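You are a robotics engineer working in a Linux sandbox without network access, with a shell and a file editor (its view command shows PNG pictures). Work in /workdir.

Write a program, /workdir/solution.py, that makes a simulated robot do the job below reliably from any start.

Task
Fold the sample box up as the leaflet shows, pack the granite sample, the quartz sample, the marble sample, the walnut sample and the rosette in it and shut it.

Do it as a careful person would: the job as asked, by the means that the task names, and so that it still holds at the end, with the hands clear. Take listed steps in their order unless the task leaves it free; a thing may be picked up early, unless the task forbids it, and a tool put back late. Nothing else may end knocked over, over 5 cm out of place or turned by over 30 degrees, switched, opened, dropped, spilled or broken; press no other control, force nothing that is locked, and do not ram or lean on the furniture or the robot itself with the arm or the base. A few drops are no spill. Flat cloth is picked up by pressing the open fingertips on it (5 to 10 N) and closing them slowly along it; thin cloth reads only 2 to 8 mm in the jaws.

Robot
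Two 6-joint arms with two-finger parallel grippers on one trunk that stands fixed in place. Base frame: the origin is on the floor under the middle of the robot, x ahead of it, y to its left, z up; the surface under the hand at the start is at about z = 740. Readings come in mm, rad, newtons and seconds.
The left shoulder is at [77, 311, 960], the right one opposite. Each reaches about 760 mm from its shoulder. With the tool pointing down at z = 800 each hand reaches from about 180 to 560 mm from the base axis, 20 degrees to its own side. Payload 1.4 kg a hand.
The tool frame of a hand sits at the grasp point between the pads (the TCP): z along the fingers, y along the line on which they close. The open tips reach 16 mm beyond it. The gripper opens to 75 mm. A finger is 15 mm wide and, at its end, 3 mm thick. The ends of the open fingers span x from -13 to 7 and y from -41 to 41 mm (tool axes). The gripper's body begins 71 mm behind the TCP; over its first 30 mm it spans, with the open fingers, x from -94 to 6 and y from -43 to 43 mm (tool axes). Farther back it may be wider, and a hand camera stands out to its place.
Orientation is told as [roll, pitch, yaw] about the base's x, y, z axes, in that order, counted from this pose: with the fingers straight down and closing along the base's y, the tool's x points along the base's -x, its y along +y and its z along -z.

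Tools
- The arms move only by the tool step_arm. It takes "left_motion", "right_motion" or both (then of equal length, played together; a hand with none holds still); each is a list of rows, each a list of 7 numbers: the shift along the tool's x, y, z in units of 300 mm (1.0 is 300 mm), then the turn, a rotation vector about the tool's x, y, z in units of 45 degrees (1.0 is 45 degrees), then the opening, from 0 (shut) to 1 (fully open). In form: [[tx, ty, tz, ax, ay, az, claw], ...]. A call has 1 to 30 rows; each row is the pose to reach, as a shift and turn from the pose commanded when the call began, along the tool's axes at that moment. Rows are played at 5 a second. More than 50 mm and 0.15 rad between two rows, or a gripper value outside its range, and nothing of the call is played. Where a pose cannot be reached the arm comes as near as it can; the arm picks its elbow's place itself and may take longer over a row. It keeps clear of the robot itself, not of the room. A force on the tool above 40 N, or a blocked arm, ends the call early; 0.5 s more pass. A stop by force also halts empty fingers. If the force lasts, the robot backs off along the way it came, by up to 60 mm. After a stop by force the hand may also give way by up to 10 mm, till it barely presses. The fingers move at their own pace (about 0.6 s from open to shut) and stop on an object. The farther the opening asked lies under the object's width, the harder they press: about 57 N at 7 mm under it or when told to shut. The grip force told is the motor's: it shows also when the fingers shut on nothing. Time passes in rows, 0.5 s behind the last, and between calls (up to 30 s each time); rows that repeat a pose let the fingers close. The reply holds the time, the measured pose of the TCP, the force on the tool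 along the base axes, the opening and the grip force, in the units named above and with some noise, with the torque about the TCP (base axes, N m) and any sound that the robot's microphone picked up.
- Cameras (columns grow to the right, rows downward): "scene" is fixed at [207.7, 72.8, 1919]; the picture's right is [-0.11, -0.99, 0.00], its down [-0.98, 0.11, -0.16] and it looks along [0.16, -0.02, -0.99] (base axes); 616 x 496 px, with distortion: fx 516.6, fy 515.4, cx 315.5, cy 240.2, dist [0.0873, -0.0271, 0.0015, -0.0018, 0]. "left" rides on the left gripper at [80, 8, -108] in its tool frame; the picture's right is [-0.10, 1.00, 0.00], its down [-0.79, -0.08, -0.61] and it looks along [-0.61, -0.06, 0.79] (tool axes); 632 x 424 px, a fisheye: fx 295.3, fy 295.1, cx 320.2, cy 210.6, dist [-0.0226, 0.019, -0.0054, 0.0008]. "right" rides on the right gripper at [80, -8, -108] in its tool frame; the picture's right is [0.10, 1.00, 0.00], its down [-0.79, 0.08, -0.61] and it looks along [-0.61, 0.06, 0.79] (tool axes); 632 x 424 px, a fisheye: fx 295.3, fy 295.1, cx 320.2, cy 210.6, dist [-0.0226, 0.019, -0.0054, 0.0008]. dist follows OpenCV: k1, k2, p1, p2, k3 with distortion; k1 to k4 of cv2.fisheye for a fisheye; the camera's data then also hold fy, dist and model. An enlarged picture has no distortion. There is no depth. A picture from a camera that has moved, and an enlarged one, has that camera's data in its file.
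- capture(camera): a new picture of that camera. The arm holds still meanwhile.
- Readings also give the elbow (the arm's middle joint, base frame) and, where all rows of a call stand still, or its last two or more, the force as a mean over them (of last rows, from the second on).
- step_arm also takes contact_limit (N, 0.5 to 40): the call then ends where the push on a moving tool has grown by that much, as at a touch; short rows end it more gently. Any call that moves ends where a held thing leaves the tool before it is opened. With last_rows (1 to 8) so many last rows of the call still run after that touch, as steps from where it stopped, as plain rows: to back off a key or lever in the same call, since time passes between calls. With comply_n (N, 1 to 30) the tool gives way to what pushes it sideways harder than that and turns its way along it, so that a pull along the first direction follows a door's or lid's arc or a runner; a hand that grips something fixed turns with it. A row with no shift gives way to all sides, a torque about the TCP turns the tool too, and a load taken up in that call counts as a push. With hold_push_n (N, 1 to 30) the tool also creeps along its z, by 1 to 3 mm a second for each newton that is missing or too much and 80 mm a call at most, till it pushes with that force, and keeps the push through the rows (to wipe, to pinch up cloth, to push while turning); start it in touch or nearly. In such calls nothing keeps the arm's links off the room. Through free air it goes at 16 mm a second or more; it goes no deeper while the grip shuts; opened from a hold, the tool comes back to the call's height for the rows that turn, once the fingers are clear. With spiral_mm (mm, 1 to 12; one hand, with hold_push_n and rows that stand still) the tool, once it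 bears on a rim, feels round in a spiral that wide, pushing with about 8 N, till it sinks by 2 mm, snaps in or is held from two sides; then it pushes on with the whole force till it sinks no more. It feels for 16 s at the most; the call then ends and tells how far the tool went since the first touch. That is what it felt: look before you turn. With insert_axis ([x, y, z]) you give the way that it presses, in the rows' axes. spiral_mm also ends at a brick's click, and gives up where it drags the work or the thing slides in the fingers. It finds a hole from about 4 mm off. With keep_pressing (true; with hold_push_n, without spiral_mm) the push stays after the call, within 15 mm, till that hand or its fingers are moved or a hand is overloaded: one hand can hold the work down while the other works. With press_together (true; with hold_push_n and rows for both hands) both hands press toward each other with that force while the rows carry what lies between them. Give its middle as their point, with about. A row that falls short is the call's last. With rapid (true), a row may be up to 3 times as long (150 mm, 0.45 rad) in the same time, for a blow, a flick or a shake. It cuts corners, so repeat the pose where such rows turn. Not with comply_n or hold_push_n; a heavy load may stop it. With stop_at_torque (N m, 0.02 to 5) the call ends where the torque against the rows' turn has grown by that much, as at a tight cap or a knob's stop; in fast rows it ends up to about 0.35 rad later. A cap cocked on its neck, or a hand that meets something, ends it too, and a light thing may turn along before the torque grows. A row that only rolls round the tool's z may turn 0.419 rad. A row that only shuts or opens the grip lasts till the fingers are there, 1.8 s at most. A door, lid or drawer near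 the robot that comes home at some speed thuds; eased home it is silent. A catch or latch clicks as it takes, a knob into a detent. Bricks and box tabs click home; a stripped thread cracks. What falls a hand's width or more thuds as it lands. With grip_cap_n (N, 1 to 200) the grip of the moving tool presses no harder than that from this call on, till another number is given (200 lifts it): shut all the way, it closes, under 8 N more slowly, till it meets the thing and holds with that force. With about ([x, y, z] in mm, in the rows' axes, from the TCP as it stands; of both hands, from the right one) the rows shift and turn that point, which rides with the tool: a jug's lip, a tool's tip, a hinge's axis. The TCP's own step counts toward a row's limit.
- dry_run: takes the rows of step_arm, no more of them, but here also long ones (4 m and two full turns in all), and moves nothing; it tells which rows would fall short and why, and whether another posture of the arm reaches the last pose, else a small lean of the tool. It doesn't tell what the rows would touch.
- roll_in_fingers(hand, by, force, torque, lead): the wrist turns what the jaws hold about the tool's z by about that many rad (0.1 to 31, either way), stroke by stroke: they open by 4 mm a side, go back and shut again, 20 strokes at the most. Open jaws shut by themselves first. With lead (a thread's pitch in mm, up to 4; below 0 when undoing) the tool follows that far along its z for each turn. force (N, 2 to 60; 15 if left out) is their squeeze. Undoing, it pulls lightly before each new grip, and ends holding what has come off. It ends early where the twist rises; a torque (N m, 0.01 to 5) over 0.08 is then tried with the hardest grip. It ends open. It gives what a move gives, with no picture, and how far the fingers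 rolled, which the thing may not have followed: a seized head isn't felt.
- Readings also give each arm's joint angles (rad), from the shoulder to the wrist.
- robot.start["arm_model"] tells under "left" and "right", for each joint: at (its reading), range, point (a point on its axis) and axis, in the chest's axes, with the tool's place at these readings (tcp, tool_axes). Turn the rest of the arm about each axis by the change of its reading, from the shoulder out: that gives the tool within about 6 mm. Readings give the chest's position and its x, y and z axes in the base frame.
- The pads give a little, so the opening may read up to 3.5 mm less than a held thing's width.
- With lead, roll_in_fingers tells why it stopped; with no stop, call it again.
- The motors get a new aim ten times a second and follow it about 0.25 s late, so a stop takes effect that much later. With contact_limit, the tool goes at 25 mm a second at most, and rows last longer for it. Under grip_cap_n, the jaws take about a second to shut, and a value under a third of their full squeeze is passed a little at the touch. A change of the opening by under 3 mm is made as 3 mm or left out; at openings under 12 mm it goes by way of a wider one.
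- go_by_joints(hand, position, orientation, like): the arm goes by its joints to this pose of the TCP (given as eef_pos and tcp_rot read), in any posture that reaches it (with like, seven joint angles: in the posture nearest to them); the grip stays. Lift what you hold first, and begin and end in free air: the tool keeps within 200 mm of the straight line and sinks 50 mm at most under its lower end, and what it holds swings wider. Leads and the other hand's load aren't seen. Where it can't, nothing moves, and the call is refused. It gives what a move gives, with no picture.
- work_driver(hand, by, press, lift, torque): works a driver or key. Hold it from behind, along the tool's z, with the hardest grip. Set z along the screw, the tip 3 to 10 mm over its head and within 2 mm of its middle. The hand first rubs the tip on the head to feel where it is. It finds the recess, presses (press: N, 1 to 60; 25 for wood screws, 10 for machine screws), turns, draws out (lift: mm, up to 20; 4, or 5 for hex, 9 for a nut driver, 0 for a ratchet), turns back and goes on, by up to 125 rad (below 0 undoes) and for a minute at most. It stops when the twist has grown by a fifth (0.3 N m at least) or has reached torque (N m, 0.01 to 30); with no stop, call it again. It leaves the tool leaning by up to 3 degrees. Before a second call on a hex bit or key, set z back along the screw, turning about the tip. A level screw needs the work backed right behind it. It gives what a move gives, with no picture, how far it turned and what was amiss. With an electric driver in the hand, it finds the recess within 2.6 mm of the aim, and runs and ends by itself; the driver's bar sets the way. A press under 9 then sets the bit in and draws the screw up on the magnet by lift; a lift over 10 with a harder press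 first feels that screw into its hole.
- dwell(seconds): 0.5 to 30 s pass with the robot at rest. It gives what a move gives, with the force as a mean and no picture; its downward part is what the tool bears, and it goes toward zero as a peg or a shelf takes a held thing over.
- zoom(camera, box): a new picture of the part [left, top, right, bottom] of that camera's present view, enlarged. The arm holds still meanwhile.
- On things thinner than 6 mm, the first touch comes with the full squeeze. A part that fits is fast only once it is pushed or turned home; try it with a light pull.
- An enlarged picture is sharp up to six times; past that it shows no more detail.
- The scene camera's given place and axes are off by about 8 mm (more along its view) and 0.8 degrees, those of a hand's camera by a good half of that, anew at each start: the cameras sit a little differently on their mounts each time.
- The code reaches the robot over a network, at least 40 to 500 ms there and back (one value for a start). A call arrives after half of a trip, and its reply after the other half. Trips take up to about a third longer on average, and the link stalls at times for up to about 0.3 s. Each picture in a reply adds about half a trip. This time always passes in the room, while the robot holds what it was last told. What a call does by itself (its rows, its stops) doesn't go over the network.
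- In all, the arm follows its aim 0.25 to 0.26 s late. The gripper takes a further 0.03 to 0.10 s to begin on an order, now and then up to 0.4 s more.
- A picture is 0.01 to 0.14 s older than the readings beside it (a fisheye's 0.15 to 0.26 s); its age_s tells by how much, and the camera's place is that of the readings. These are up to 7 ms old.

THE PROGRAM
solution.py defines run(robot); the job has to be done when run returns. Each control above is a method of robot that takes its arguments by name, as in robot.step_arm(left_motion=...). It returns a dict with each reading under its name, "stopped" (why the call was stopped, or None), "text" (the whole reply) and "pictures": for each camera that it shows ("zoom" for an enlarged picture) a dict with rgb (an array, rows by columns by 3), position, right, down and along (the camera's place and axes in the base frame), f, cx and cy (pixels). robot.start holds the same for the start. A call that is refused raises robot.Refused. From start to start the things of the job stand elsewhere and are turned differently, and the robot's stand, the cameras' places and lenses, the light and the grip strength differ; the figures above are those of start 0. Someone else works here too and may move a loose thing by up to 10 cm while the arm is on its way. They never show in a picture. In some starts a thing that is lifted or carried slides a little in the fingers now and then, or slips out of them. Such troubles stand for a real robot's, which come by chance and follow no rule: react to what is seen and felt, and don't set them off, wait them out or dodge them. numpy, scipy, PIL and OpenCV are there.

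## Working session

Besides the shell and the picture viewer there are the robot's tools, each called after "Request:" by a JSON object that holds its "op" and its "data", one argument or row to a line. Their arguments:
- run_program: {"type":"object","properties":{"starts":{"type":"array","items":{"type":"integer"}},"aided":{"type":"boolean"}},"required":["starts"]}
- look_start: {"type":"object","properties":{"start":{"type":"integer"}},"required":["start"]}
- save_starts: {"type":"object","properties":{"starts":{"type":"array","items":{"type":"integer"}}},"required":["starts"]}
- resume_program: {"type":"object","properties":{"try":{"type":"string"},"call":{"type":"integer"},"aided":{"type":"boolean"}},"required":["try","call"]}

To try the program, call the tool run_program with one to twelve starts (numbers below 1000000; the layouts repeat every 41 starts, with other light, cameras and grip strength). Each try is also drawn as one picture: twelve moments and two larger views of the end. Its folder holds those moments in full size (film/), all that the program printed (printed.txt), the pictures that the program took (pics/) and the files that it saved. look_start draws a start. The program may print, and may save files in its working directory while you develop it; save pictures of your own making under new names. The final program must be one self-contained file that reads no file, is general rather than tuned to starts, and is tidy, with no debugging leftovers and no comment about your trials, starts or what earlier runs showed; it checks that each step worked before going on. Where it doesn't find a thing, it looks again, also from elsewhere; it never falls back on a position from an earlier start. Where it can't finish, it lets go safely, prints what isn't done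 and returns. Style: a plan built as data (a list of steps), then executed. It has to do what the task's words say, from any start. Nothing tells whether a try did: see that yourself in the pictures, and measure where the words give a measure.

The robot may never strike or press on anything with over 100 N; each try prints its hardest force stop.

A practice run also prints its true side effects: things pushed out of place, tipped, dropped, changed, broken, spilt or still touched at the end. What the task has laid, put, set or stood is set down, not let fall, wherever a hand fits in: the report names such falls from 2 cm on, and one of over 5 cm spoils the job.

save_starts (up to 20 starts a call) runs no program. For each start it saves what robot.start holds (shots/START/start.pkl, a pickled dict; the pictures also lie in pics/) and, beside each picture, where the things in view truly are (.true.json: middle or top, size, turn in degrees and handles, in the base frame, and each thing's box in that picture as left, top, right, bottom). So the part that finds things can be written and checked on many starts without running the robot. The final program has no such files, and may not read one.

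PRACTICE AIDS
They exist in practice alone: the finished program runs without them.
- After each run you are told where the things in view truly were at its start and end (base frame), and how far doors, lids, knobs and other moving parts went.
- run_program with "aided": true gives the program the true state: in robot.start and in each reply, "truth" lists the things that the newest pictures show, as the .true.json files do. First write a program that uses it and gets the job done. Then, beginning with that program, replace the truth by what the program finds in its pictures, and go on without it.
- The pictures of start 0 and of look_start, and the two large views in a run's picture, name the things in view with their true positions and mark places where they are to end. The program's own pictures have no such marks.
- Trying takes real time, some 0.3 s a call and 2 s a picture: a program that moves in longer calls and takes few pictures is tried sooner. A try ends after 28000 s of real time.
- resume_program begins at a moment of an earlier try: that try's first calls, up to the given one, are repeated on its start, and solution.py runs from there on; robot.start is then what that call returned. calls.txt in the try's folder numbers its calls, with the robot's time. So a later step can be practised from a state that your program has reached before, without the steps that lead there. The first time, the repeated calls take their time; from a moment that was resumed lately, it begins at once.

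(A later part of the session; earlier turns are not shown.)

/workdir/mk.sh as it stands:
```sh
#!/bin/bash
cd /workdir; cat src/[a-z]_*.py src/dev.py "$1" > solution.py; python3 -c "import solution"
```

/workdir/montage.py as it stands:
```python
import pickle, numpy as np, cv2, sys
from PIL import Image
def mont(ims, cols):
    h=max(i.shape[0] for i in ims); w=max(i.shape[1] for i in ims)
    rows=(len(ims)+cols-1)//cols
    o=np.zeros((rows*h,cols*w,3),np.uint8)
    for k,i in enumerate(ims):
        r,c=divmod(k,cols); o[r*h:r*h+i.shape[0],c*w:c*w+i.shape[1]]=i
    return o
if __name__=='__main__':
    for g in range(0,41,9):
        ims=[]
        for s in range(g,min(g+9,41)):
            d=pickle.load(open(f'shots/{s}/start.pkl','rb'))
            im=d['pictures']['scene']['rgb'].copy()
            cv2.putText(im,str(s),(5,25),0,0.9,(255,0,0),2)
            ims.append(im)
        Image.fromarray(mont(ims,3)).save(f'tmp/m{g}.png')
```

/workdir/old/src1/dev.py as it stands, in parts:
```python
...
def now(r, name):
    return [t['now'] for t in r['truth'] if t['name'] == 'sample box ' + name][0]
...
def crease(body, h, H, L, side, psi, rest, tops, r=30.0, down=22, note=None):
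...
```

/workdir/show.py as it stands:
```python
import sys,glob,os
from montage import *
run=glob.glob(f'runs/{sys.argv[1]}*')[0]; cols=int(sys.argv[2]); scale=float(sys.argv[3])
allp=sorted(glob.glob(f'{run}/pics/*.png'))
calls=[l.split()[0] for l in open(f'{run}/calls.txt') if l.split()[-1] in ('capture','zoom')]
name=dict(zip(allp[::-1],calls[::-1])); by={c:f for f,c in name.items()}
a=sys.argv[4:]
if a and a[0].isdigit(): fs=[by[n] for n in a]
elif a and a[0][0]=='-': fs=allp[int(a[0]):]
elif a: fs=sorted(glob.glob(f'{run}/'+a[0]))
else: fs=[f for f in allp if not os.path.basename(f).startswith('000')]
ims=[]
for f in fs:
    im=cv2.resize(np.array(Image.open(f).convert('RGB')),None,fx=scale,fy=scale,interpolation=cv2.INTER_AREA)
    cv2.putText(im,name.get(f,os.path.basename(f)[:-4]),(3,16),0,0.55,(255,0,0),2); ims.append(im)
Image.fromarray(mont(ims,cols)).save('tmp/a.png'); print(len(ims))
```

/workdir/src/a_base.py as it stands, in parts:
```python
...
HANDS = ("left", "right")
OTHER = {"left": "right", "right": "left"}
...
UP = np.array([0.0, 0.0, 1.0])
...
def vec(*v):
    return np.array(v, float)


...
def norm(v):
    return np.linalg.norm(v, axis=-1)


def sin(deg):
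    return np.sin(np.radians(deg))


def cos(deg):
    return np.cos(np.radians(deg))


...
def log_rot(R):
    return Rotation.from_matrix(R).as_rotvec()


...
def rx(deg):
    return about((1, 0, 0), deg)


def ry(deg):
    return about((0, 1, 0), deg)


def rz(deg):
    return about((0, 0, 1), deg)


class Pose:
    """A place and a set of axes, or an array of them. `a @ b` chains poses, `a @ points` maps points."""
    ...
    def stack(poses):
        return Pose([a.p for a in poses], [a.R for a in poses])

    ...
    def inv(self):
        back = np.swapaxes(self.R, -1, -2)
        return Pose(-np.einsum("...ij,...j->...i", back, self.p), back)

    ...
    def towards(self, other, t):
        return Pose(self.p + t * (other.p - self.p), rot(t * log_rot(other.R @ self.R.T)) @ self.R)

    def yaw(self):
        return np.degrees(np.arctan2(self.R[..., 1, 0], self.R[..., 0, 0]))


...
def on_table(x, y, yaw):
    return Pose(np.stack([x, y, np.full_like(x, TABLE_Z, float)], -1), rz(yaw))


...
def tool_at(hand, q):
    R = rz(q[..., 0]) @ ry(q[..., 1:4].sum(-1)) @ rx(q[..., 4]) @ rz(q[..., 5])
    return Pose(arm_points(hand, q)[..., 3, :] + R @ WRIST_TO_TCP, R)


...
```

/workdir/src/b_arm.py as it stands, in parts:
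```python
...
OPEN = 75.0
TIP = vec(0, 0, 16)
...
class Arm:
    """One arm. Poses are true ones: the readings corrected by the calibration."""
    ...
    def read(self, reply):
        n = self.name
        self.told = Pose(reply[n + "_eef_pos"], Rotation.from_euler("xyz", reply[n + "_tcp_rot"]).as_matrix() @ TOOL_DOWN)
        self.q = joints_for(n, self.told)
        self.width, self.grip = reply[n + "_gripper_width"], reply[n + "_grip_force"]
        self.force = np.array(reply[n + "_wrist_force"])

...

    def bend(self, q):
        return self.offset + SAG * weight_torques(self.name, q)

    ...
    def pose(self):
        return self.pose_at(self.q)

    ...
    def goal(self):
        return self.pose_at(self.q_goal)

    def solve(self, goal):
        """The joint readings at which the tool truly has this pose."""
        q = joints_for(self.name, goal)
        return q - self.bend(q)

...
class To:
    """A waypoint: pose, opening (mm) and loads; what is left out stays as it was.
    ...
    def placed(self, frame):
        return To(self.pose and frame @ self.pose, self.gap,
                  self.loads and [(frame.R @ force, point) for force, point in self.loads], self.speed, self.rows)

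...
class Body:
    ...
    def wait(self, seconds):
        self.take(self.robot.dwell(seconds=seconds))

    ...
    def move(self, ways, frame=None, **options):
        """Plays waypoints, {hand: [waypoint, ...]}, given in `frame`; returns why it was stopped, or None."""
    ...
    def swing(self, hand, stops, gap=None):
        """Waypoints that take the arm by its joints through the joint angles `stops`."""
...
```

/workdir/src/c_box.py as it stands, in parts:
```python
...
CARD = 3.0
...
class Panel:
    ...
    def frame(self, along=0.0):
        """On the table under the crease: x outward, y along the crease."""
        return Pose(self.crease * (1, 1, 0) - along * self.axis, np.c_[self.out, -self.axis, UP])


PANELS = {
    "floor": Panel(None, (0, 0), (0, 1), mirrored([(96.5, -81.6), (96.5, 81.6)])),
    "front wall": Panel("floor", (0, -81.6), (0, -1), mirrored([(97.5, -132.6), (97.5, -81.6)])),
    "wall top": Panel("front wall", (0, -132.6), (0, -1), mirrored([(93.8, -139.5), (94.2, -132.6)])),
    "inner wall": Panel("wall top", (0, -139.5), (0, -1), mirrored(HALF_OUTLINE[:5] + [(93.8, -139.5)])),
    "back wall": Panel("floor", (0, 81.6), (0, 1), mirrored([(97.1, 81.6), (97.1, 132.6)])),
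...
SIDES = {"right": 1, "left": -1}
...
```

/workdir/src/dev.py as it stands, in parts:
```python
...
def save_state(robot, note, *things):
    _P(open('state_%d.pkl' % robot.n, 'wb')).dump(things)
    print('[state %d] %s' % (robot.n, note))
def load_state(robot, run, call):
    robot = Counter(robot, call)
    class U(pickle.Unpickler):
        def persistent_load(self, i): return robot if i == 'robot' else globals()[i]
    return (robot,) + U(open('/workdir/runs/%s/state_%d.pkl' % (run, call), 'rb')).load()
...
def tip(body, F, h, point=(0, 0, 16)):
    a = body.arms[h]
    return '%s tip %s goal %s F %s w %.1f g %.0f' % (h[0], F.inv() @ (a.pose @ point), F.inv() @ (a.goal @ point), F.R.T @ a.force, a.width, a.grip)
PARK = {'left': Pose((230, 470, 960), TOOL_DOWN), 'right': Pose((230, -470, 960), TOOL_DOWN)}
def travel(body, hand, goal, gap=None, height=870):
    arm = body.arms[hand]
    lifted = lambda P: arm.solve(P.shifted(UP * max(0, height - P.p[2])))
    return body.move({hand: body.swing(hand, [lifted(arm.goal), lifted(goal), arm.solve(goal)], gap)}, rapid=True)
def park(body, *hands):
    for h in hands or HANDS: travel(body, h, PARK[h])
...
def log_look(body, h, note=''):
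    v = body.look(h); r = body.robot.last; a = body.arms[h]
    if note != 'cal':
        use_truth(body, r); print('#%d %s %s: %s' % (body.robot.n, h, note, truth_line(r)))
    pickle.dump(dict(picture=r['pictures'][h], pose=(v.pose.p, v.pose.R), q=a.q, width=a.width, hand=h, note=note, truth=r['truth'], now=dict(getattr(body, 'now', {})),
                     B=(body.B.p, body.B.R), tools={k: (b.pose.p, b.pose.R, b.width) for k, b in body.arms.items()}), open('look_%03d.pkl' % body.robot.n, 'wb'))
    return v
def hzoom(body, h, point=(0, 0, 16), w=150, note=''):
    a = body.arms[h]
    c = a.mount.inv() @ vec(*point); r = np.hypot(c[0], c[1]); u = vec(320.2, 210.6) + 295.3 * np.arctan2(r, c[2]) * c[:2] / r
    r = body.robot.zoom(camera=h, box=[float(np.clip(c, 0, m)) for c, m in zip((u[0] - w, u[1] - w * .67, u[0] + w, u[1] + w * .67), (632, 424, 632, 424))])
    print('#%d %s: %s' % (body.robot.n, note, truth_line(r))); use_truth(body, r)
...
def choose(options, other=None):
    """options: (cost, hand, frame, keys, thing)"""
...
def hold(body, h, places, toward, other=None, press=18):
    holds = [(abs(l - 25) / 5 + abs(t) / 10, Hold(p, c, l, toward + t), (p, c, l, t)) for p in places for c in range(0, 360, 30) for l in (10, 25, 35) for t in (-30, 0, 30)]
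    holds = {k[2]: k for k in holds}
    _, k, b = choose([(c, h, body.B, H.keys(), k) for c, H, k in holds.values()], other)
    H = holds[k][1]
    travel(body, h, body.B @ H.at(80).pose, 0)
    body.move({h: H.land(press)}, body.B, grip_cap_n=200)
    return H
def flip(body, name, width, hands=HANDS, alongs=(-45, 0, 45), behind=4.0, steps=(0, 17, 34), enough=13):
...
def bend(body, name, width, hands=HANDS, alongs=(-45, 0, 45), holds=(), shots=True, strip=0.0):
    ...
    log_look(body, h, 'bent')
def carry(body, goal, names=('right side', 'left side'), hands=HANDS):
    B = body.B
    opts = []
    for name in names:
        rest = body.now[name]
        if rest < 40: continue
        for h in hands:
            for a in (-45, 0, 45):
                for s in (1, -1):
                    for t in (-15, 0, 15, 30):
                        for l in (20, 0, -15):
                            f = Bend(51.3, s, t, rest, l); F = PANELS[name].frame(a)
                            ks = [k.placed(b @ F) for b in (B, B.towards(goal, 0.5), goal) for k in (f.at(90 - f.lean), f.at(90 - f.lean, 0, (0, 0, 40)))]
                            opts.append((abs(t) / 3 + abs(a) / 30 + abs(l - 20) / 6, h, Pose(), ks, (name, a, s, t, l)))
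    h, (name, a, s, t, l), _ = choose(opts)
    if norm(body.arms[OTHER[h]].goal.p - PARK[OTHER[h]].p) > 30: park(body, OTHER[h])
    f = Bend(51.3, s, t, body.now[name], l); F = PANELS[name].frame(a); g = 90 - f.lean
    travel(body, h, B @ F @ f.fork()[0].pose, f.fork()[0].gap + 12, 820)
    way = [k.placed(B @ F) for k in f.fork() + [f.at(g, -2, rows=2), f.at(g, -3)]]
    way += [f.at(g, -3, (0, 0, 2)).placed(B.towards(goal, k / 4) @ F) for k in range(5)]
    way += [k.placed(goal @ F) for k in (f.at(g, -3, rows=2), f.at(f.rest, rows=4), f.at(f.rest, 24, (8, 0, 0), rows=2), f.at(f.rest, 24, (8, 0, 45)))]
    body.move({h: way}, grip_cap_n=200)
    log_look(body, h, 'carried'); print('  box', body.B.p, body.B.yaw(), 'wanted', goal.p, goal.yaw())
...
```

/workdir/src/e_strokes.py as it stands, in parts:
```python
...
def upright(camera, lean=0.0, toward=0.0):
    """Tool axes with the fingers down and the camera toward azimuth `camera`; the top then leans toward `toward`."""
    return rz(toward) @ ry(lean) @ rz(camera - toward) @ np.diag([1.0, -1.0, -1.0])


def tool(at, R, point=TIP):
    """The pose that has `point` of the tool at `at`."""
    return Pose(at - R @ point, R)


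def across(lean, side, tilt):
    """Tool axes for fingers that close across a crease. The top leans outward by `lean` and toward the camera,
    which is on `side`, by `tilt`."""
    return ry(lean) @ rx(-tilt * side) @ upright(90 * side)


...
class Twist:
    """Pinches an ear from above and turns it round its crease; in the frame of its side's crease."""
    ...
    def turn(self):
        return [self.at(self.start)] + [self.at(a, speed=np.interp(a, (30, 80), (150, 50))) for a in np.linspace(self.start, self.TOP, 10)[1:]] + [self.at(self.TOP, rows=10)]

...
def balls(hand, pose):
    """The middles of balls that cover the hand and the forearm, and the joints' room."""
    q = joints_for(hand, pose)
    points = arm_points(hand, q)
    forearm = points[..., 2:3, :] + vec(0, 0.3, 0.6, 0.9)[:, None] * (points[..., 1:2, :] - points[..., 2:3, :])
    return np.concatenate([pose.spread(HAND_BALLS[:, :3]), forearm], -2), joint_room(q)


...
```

View /workdir/tmp/a.png

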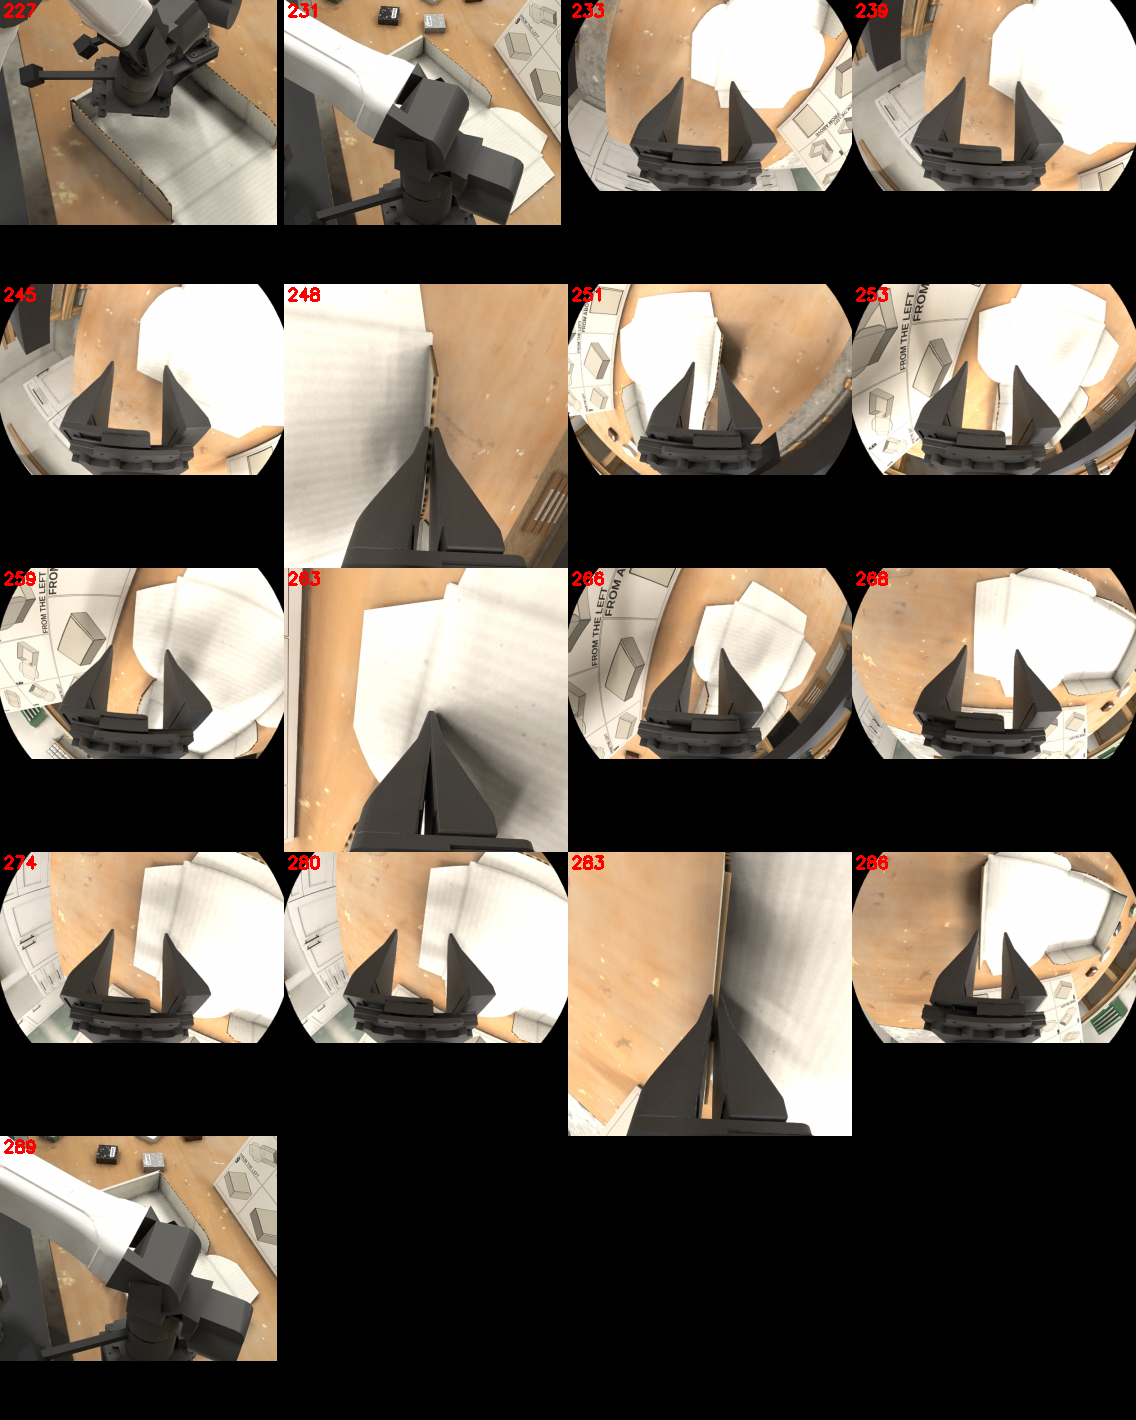

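```bash
cd /workdir && cat >> src/e_strokes.py <<'EOF'


class Pinch:
    """Pinches a standing wall from above, to hold or to carry the box; in the frame of the wall's crease."""

    def __init__(self, side, tilt, rest, angle, inset=0.0):
        self.side, self.tilt, self.rest, self.angle, self.inset = side, tilt, rest, angle, inset

    def at(self, angle=None, gap=0.0, height=0.0, press=0.0, **how):
        angle = self.angle if angle is None else angle
        place = vec(-self.inset, 0, CARD / 2 + height) + ry(-angle) @ vec(42, 0, 0)
        return To(tool(place, across(90 - (angle + self.angle) / 2, self.side, self.tilt), vec(0, 0, 0)), gap, [(-press * UP, TIP)], **how)

    def land(self, press=0.0):
        return [self.at(self.rest, 40, 55), self.at(self.rest, 40, speed=100), self.at(self.rest, 6 + 2 * self.inset, rows=3),
                self.at(self.rest), self.at(press=press, rows=3)]

    def leave(self):
        return [self.at(self.rest, rows=2), self.at(self.rest, 40, rows=3), self.at(self.rest, 40, 55)]

    def keys(self):
        return self.land()[::2]


def lid_point(back, lid, along, depth=0.0):
    """A point `along` the lid from its hinge and `depth` under it, with the back wall and the lid at these angles."""
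    slope = back + lid
    return (vec(0, 81.6, 1.5) + 51 * vec(0, cos(back), sin(back)) + along * vec(0, cos(slope), sin(slope))
            + depth * vec(0, -sin(slope), cos(slope)))


class Heave:
    """Pinches the standing flap and lifts the lid and the back wall by it."""

    TOP = 58.0

    def __init__(self, side, tilt, rest=70.0):
        self.side, self.tilt, self.rest = side, tilt, rest

    def at(self, angle, gap=0.0, out=0.0, lift=0.0, **how):
        lid = min(angle / 3, 14)
        slope = min(self.rest + angle, np.interp(angle, (0, self.TOP), (self.rest + 15, 112)))
        place = lid_point(angle - lid, lid, 153.1) + (44.3 - 22 + out) * vec(0, cos(slope), sin(slope))
        return To(tool(place, rz(90) @ across(90 - slope, self.side, self.tilt)), gap, [(vec(0, -sin(angle), cos(angle)) * lift, TIP)], **how)

    def fork(self):
        return [self.at(0, 36, 55), self.at(0, 36, speed=100), self.at(0, 3, rows=3)]

    def lift(self):
        return [self.at(0)] + [self.at(a, lift=1, speed=120) for a in np.linspace(0, self.TOP, 9)[1:]] + [self.at(self.TOP, lift=1, rows=15)]

    def leave(self):
        return [self.at(45), self.at(30), self.at(30, 50, rows=3), self.at(30, 50, 45)]

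    def keys(self):
        return self.fork()[:2] + [self.at(30), self.at(self.TOP)] + self.leave()[-1:]


class Stand:
    """Shut fingers behind the lid's far end push it up until the back wall stands."""

    def __init__(self, camera, lean, toward, back, lid):
        self.R, self.back, self.lid = upright(camera, lean, toward), back, lid

    def at(self, back, lid, clear=0.0, height=0.0, **how):
        return To(tool(lid_point(back, lid, 153.1) + vec(0, 7 + clear, height), self.R, vec(0, 0, -8)), 0, [], **how)

    def land(self):
        return [self.at(self.back, self.lid, 18, 70), self.at(self.back, self.lid, 18)]

    def push(self):
        return [self.at(self.back + t * (90 - self.back), self.lid + t * (35 - self.lid)) for t in np.linspace(0, 1, 7)] + [self.at(90, 35, rows=25)]

    def leave(self):
        return [self.at(75, 20), self.at(58, 12, 10), self.at(58, 12, 20, 70)]

    def keys(self):
        return self.land() + [self.at(60, 20), self.at(90, 35)] + self.leave()[-1:]


class Tuck:
    """One finger lowers the lid while the other presses a wing inward; `side` is the wing's."""

    def __init__(self, side, lean=28.0, tilt=0.0, turn=0.0):
        self.side, self.R = side, rz(turn) @ ry(side * lean) @ rx(tilt) @ upright(-90)

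    def at(self, back, lid, out=0.0, clear=0.0, height=0.0, push=0.0, press=0.0, along=125.0, **how):
        outer = vec(6, -self.side * OPEN / 2, 16)
        inner = vec(6, self.side * OPEN / 2, 16)
        place = lid_point(back, lid, along, -1.5 - clear) + height * UP
        place[0] = self.side * (94 + out) + (self.R @ (inner - outer))[0]
        return To(tool(place, self.R, inner), OPEN, [(vec(-self.side * push, 0, 0), outer), (-press * UP, inner)], **how)
EOF
cat >> src/dev.py <<'EOF'
def pinches(body, names, hands=HANDS, angle=None):
    out = []
    for name in names:
        rest = body.now[name]
        for h in hands:
            for a in (-50, 0, 50):
                for s in (1, -1):
                    for t in (-15, 0, 15, 30):
                        p = Pinch(s, t, rest, angle or max(rest, 80), 3.4 * (name == 'front wall'))
                        out.append((abs(t) / 3 + abs(a) / 30, h, PANELS[name].frame(a), p))
    return out
def grab(body, names, hands=HANDS, other=None, press=15, angle=None):
    h, (F, p), _ = choose([(c, h, body.B @ F, p.keys(), [F, p]) for c, h, F, p in pinches(body, names, hands, angle)], other)
    F = body.B @ F
    travel(body, h, F @ p.land()[0].pose, 40, 860)
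    body.move({h: p.land(press)}, F, grip_cap_n=200)
    print('grab', tip(body, F, h))
    return lambda: body.move({h: p.leave()}, F)
def carry2(body, goal, names):
    B = body.B
    h, (F, p), _ = choose([(c, h, Pose(), [k.placed(b @ F) for b in (B, B.towards(goal, 0.5), goal) for k in p.keys()], [F, p]) for c, h, F, p in pinches(body, names)])
    if norm(body.arms[OTHER[h]].goal.p - PARK[OTHER[h]].p) > 30: park(body, OTHER[h])
    travel(body, h, B @ F @ p.land()[0].pose, 40, 860)
    way = [k.placed(B @ F) for k in p.land()] + [p.at(height=2).placed(B.towards(goal, k / 6) @ F) for k in range(7)] + [k.placed(goal @ F) for k in [p.at(rows=3)] + p.leave()]
    body.move({h: way}, grip_cap_n=200)
    log_look(body, h, 'carried'); print('  box', body.B.p, body.B.yaw(), 'wanted', goal.p, goal.yaw())
def twist2(body, side, end, holders):
    name = side + ' side'; F = body.B @ PANELS[name].frame(); e = SIDES[side] * (1 if end == 'back' else -1); rest = body.now[name]
    h, (s, t, w), b = choose([(abs(t) / 3, h, F, Twist(e, s, t, w, rest).keys(), (s, t, w)) for h in HANDS for s in (1, -1) for t in (-15, 0, 15) for w in (max(rest, 80),)])
    park(body, h)
    free = grab(body, holders, (OTHER[h],), b)
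    f = Twist(e, s, t, w, rest); F = body.B @ PANELS[name].frame()
    travel(body, h, F @ f.fork()[0].pose, 40, 860)
    log_look(body, h, 'hover')
    body.move({h: f.fork() + f.turn()}, F, grip_cap_n=200)
    body.wait(3)
    hzoom(body, h, note='twisted')
    body.move({h: f.leave()}, F)
    log_look(body, h, side + ' ' + end + ' ear')
    free(); park(body)
EOF
cat > exp/e26.py <<'EOF'
def run(robot):
    robot, body = load_state(robot, '049_start39', 289)
    carry2(body, on_table(345., -70., 175), ('front wall', 'right side', 'left side'))
    name = 'left lid wing'
    if flip(body, name, 42.9, alongs=(-20, 0, 20)):
        bend(body, name, 42.9, alongs=(-20, 0, 20), holds=(4,))
    save_state(robot, name, body)
    carry2(body, on_table(380., -80., 195), ('front wall', 'right side', 'left side'))
    for side in ('right', 'left'):
        twist2(body, side, 'back', ('front wall',))
    save_state(robot, 'ears', body)
    B = body.B
    h, (s, t), b = choose([(abs(t) / 3, 'right', B, Heave(s, t).keys(), (s, t)) for s in (1, -1) for t in (-15, 0, 15)])
    free = grab(body, ('front wall',), ('left',), b)
    f = Heave(s, t, body.now['lid flap'])
    travel(body, h, B @ f.fork()[0].pose, 36)
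    log_look(body, h, 'hover')
    body.move({h: f.fork() + f.lift()}, B)
    print(tip(body, B, h)); hzoom(body, h, w=250, note='lifted'); log_look(body, 'left')
    body.move({h: f.leave()}, B)
    log_look(body, h, 'heaved'); log_look(body, 'left')
    save_state(robot, 'heaved', body)
    other = balls('left', Pose.stack([body.arms['left'].goal]))[0]
    _, k, _ = choose([(l / 3, h, B, Stand(c, l, 90, body.now['back wall'], body.now['lid']).keys(), (c, l, 90)) for c in (0, 180, -45, -135) for l in (0, 15)], other)
    f = Stand(*k, body.now['back wall'], body.now['lid'])
    travel(body, h, B @ f.land()[0].pose, 0, 950)
    body.move({h: f.land() + f.push()}, B)
    print(tip(body, B, h)); log_look(body, h, 'stood'); log_look(body, 'left')
    body.move({h: f.leave()}, B)
    log_look(body, h, 'stands'); log_look(body, 'left')
    free()
    save_state(robot, 'stands', body)
EOF
./mk.sh exp/e26.py
```

```text
(no output)
```

Request:
{"op": "resume_program", "data": {
  "try": "049_start39",
  "call": 289,
  "aided": true
}}

```text
start 39: the program ran to its end; ended at 829 s after 83 calls; force stops 0; side effects: none; picture: runs/050_start39/film.png
truly, at the start (base frame, mm): sample box middle [420.0, -113.0, 741.0], turned -165.0 degrees; granite sample middle [377.0, 186.0, 750.0], turned 70.0 degrees; sample box inside top [420.0, -114.0, 743.0], turned -165.0 degrees; quartz sample middle [477.0, 130.0, 750.0], turned -102.0 degrees; marble sample middle [259.0, 308.0, 750.0], turned 135.0 degrees; walnut sample middle [607.0, 226.0, 749.0], turned -94.0 degrees; rosette middle [506.0, 245.0, 750.0], turned -142.0 degrees; sample box right front ear middle [275.0, -39.0, 741.0], turned to -0.0 degrees (shut 90.0, open 0.0); sample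 box inner wall middle [378.0, 47.0, 741.0], turned to -0.0 degrees (shut 90.0, open 0.0); sample box right side middle [301.0, -143.0, 741.0], turned to 0.0 degrees (shut 90.0, open 0.0); sample box front wall middle [393.0, -9.0, 741.0], turned to -0.0 degrees (shut 90.0, open 0.0); sample box wall top middle [386.0, 19.0, 741.0], turned to -0.0 degrees (shut 90.0, open 0.0); sample box left front ear middle [511.0, 22.0, 741.0], turned to -0.0 degrees (shut 90.0, open 0.0); sample box right back ear middle [328.0, -246.0, 741.0], turned to 0.0 degrees (shut 90.0, open 0.0); sample box back wall middle [447.0, -216.0, 741.0], turned to -0.0 degrees (shut 90.0, open 0.0); sample box left side middle [538.0, -82.0, 741.0], turned to 0.0 degrees (shut 90.0, open 0.0)
truly, at the end (base frame, mm): sample box middle [374.0, -141.0, 742.0], turned -168.0 degrees; granite sample middle [377.0, 186.0, 750.0], turned 70.0 degrees; sample box inside top [375.0, -143.0, 743.0], turned -168.0 degrees; quartz sample middle [477.0, 130.0, 750.0], turned -102.0 degrees; marble sample middle [259.0, 308.0, 750.0], turned 135.0 degrees; walnut sample middle [607.0, 226.0, 749.0], turned -94.0 degrees; rosette middle [506.0, 245.0, 750.0], turned -142.0 degrees; sample box inner wall middle [347.0, -17.0, 781.0], turned to 66.7 degrees (shut 90.0, open 0.0); sample box wall top middle [346.0, -10.0, 755.0], turned to 32.5 degrees (shut 90.0, open 0.0); sample box front wall middle [352.0, -37.0, 747.0], turned to 12.8 degrees (shut 90.0, open 0.0); sample box left front ear middle [432.0, -39.0, 774.0], turned to 71.5 degrees (shut 90.0, open 0.0); sample box right front ear middle [279.0, -71.0, 774.0], turned to 69.7 degrees (shut 90.0, open 0.0); sample box left side middle [476.0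, -119.0, 766.0], turned to 72.4 degrees (shut 90.0, open 0.0); sample box right side middle [272.0, -163.0, 766.0], turned to 72.3 degrees (shut 90.0, open 0.0); sample box right back ear middle [316.0, -247.0, 774.0], turned to 63.4 degrees (shut 90.0, open 0.0); sample box left back ear middle [473.0, -214.0, 774.0], turned to 59.8 degrees (shut 90.0, open 0.0)
truly, parts that move: sample box right front ear turns from 90 (shut) to 0 (open) degrees: -0 at the start, -0 to 89.6 on the way, 69.7 at the end; sample box inner wall turns from 90 (shut) to 0 (open) degrees: -0 at the start, -0 to 108.1 on the way, 66.7 at the end; sample box right side turns from 90 (shut) to 0 (open) degrees: 0 at the start, 0 to 90.2 on the way, 72.3 at the end; sample box front wall turns from 90 (shut) to 0 (open) degrees: -0 at the start, -0 to 90 on the way, 12.8 at the end; sample box wall top turns from 90 (shut) to 0 (open) degrees: -0 at the start, -0 to 76.7 on the way, 32.5 at the end; sample box left front ear turns from 90 (shut) to 0 (open) degrees: -0 at the start, -0 to 89.9 on the way, 71.5 at the end; sample box right back ear turns from 90 (shut) to 0 (open) degrees: 0 at the start, 0 to 110.5 on the way, 63.4 at the end; sample box back wall turns from 90 (shut) to 0 (open) degrees: -0 at the start, -1.1 to 0.1 on the way, 0.1 at the end
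eft lid wing
chose right  room 26
#323 right carried: box [362, -88, 742] y-167 t0 LS=88 LFE=90 WT=75 IW=104 FW=90 RFE=90 RS=89
  box [359.1 -83.8 740. ] -166.7100653142552 wanted [380. -80. 740.] -165.00000000000003
chose right (-1, 0, 88.6) room 29
chose left  room 19
grab l tip [-4.1 -1.1 12.4] goal [-3.2  0.1 27.5] F [ 2.2  4.3 13.5] w 8.5 g 54
#328 right hover: box [362, -91, 742] y-167 t0 LFE=90 IW=105 FW=90 WT=75 LS=88 RFE=90 RS=89 RW=66
#333 twisted: box [360, -90, 742] y-168 t0 RBE=110 IW=105 FW=90 WT=75 RS=90 LS=89 RFE=90 RW=66
#335 right right back ear: box [360, -90, 742] y-168 t0 IW=105 FW=90 WT=75 RBE=64 LS=89 RS=90 RFE=90 RW=66
chose right (-1, 0, 88.6) room 50
chose left  room 18
grab l tip [-3.4  1.1 16.7] goal [-3.2  0.1 27.5] F [ 0.4 -0.2 14.3] w 8.5 g 54
#343 right hover: box [360, -90, 742] y-168 t0 IW=107 FW=90 WT=74 RFE=90 LFE=90 RS=90 LS=89
#348 twisted: box [362, -90, 746] y-167 t3 IW=108 FW=90 LBE=104 WT=72 RFE=90 LFE=90 LS=88 BW=-1 RS=90
#350 right left back ear: box [362, -89, 742] y-168 t0 IW=108 FW=90 WT=72 RFE=90 LFE=90 LBE=60 LS=88 RS=90
[state 353] ears
chose right (-1, 0) room 33
chose left  room 53
grab l tip [ 3.3 -0.3 12.9] goal [-3.3  0.1 27.5] F [ 1.1  0.7 12.8] w 2.9 g 8
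#357 right hover: box [374, -141, 743] y-168 t1 IW=71 WT=21 FW=1 FLAP=70 LFE=72 RFE=70 RW=66 LW=7
r tip [  1.9 185.3 179.9] goal [  0.  191.1 187.4] F [ 2.3  0.6 -0.5] w 0.0 g 41
#360 lifted: box [374, -141, 743] y-168 t1 IW=71 WT=20 FW=1 LFE=72 RFE=70 LS=72 RS=72 RBE=63 LBE=60
#361 left : box [374, -141, 743] y-168 t1 IW=71 WT=20 FW=1 LFE=72 RFE=70 LS=72 RS=72 RBE=63 LBE=60
#363 right heaved: box [374, -141, 743] y-168 t1 IW=72 WT=20 FW=1 LFE=72 RFE=70 LS=72 RS=72 RW=66
#364 left : box [374, -141, 743] y-168 t1 IW=72 WT=20 FW=1 LFE=72 RFE=70 LS=72 RS=72 RW=66
[state 364] heaved
chose right (-45, 0, 90) room 2
  <366 step_arm: None | right hand out of reach, approached as far as the arm can: row 23 (row 23: the arm would meet the other arm; short by 4.0 mm and 0.0 rad)>
r tip [  5.6   1.6 151.2] goal [  5.6   1.6 151.2] F [ 3.   2.2 -0.5] w 0.0 g 38
#367 right stood: box [374, -141, 742] y-168 t0 IW=72 WT=20 LFE=72 RFE=70 LS=72 RS=72 RBE=63 LBE=60
#368 left : box [374, -141, 742] y-168 t0 IW=72 WT=20 LFE=72 RFE=70 LS=72 RS=72 RBE=63 LBE=60
#370 right stands: box [374, -141, 742] y-168 t0 IW=72 WT=20 LFE=72 RFE=70 LS=72 RS=72 RBE=63 LBE=60
#371 left : box [374, -141, 742] y-168 t0 IW=72 WT=20 LFE=72 RFE=70 LS=72 RS=72 RBE=63 LBE=60
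[state 372] stands
```

```bash
cd /workdir && cut -c1-200 runs/050_start39/printed.txt | head -24; python3 show.py 050 4 0.45 293 323 335 348 350 357 361 368
```

```text
chose left  room 56
#292 left carried: box [353, -73, 742] y175 t0 WT=75 IW=104 FW=90 RFE=90 LFE=90 RS=89 LS=89
  box [350.  -68.5 740. ] 175.07848257034777 wanted [345. -70. 740.] 175.0
chose right (0, 1, 0) room 60
#295 right hover: box [353, -73, 742] y175 t0 LW=10 FLAP=70 RW=66 LS=89
set r tip [33.8 -1.6 -2.4] goal [22.2  0.   0.5] F [ 0.  -1.6 20.8] w 0.0 g 42 off 42.5
    17 r tip [29.6 -4.  -2.9] goal [23.1  0.   8.2] F [ 4.   2.2 10.5] w 0.0 g 42 give [-0.   5.9  3.4  5.1  5.1 -1.4]
  <299 step_arm: stopped in row 4 (right hand): the arm was blocked (hand on something outside); the commanded pose is now the measured one | stopped in row 4 (right hand): the arm was blocked (hand o
    34 r tip [18.3 -4.3  7.1] goal [18.3 -4.3  7.1] F [1.  1.2 0.9] w 0.0 g 42 give [0. 0. 0. 0. 0. 0.]
#301 right flipped: box [264, -104, 742] y-172 t0 LW=9 FLAP=70 LS=89 RW=66
chose right (0, 1, 0) room 58
set r tip [24.2  1.  -2.9] goal [22.2  0.   0.5] F [ 2.5 -0.4 22.7] w 0.0 g 40 off 42.6
    17 r tip [21.4  1.3 -2.5] goal [23.1  0.   8.3] F [ 7.2  1.9 11.7] w 0.0 g 40 give [-0.   5.1  2.9  2.5  5.6 -1.3]
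    34 r tip [-1.7 -2.1 -2.2] goal [20.7  0.  14.2] F [ 5.9 -0.6 10.3] w 0.0 g 40 give [-0.   4.7  2.9  8.9  6.6 -2.4]
#307 right flipped: box [250, -102, 742] y-176 t0 LW=7 FLAP=70 LS=89 RW=66 LFE=90
chose right (0, 1, 0) room 42
set r tip [27.2 -0.2 -1.2] goal [22.3  0.   0.5] F [-0.2 -1.1 21.2] w 0.0 g 14 off 42.8
    17 r tip [20.6 -1.6 -1.9] goal [23.2  0.   8.3] F [ 6.9  2.7 10.9] w 0.0 g 14 give [-0.   4.6  2.7  2.6  5.5 -1.3]
    34 r tip [-7.4 -4.3 -1.7] goal [20.7  0.  14.3] F [8.2 1.3 9.3] w 0.0 g 14 give [-0.   4.1  2.6  8.6  6.1 -2.3]
#313 right flipped: box [238, -95, 742] y178 t0 LW=7 FLAP=70 LS=89 RW=66 LFE=90
chose right (20, -1, 0) room 24
set r tip [28.   0.1 -0.2] goal [22.3  0.   0.5] F [ 0.9  1.2 23.1] w 0.0 g 9 off 42.8
    17 r tip [16.6  2.1 -0.5] goal [23.2  0.   8.3] F [ 5.  -2.2  9.9] w 0.0 g 9 give [ 0.   3.9  2.5  2.5 -6.2  1.3]
    34 r tip [-8.7  4.  -0.6] goal [20.8 -0.  14.3] F [6.1 1.  8.8] w 0.0 g 9 give [ 0.   3.5  2.4  8.6 -6.5  2.4]Traceback (most recent call last):
  File "/workdir/show.py", line 8, in <module>
    if a and a[0].isdigit(): fs=[by[n] for n in a]
                                 ~~^^^
KeyError: '293'
```

View /workdir/tmp/a.png

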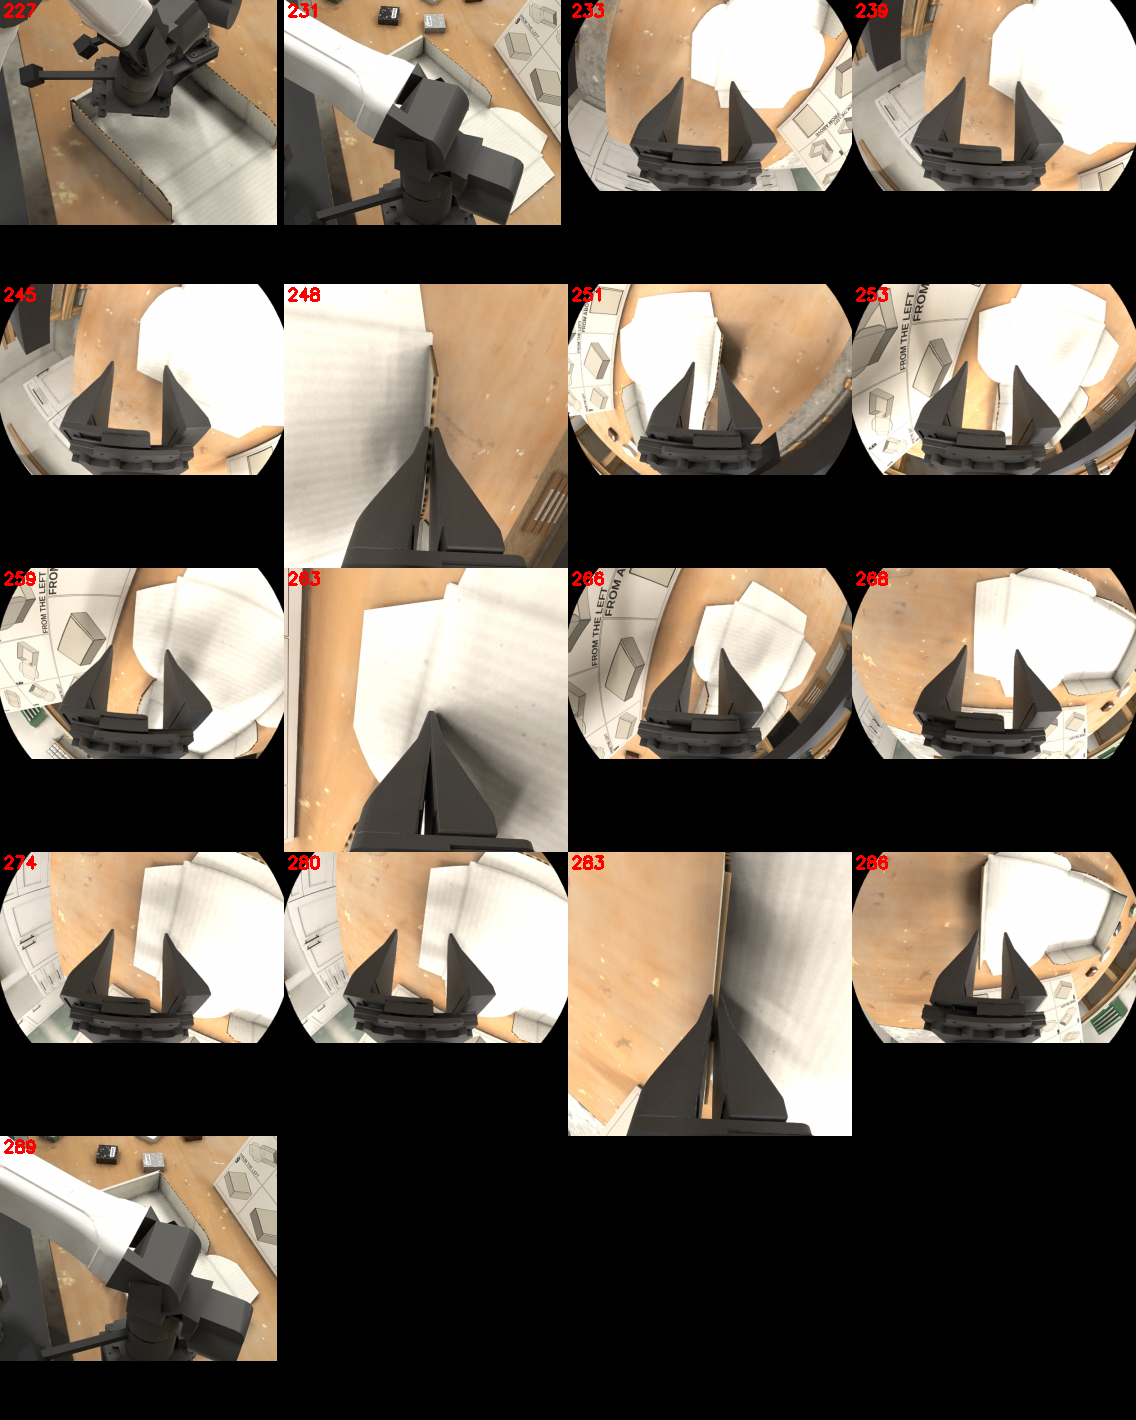

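```bash
cd /workdir && python3 show.py 050 3 0.6 295 301 307 313 350 357 && grep -E '^(29[0-9]|35[0-9]) ' runs/050_start39/calls.txt | tr '\n' ';'
```

```text
6
290 636.9 s step_arm;291 644.3 s step_arm;292 644.4 s capture;293 647.0 s step_arm;294 649.7 s step_arm;295 649.8 s capture;296 651.9 s step_arm;297 655.3 s step_arm;298 656.7 s step_arm;299 658.6 s step_arm;350 780.6 s capture;351 783.1 s step_arm;352 785.7 s step_arm;353 787.8 s step_arm;354 790.7 s step_arm;355 799.3 s step_arm;356 801.1 s step_arm;357 801.3 s capture;358 808.7 s step_arm;359 811.1 s step_arm;
```

View /workdir/tmp/a.png

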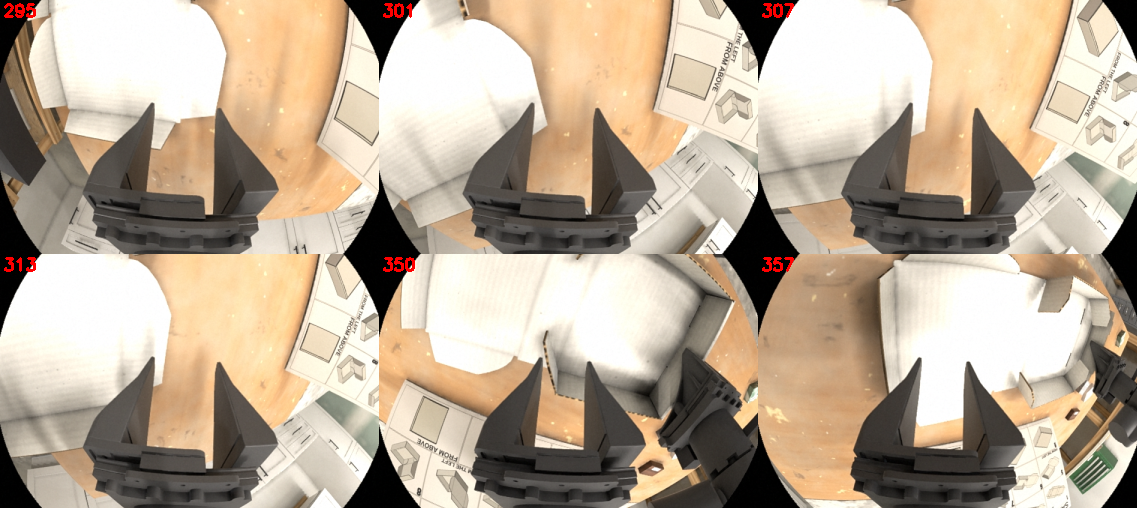

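```bash
cd /workdir
python3 - <<'EOF'
s=open('src/b_arm.py').read()
s=s.replace('''    def bend(self, q):''','''    def sync(self):
        """In free air: where the arm rests well off its goal, so does the commanded pose."""
        off = tool_at(self.name, self.q_goal).inv() @ self.told
        if norm(off.p) > 4.5 or norm(log_rot(off.R)) > 0.03:
            print('   sync', self.name, off.p, np.degrees(log_rot(off.R)))
            self.aim = self.aim @ off

    def bend(self, q):''')
open('src/b_arm.py','w').write(s)
s=open('src/dev.py').read()
s=s.replace('''    return body.move({hand: body.swing(hand, [lifted(arm.goal), lifted(goal), arm.solve(goal)], gap)}, rapid=True)''','''    stop = body.move({hand: body.swing(hand, [lifted(arm.goal), lifted(goal), arm.solve(goal)], gap) + [To(rows=1)]}, rapid=True)
    arm.sync()
    return stop''')
s=s.replace('''    free = grab(body, holders, (OTHER[h],), b)
''','''    H = hold(body, OTHER[h], [(x, y) for x in (-40, 0, 40) for y in (-30, 0)], -90, b); B0 = body.B
    free = lambda: body.move({OTHER[h]: H.leave()}, B0)
''')
open('src/dev.py','w').write(s)
s=open('exp/e26.py').read()
s=s.replace("('front wall', 'right side', 'left side')","('right side', 'left side')")
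s=s.replace("    free = grab(body, ('front wall',), ('left',), b)\n","    H = hold(body, 'left', [(x, -30) for x in (-40, 0, 40)], -90, np.r_[b, balls(h, Pose.stack([B @ Stand(0, 0, 90, 30, 5).at(90, 35).pose]))[0]])\n    free = lambda: body.move({'left': H.leave()}, B)\n")
s=s.replace("    carry2(body, on_table(345.","    park(body)\n    carry2(body, on_table(345.")
open('exp/e27.py','w').write(s)
EOF
./mk.sh exp/e27.py
```

```text
(no output)
```

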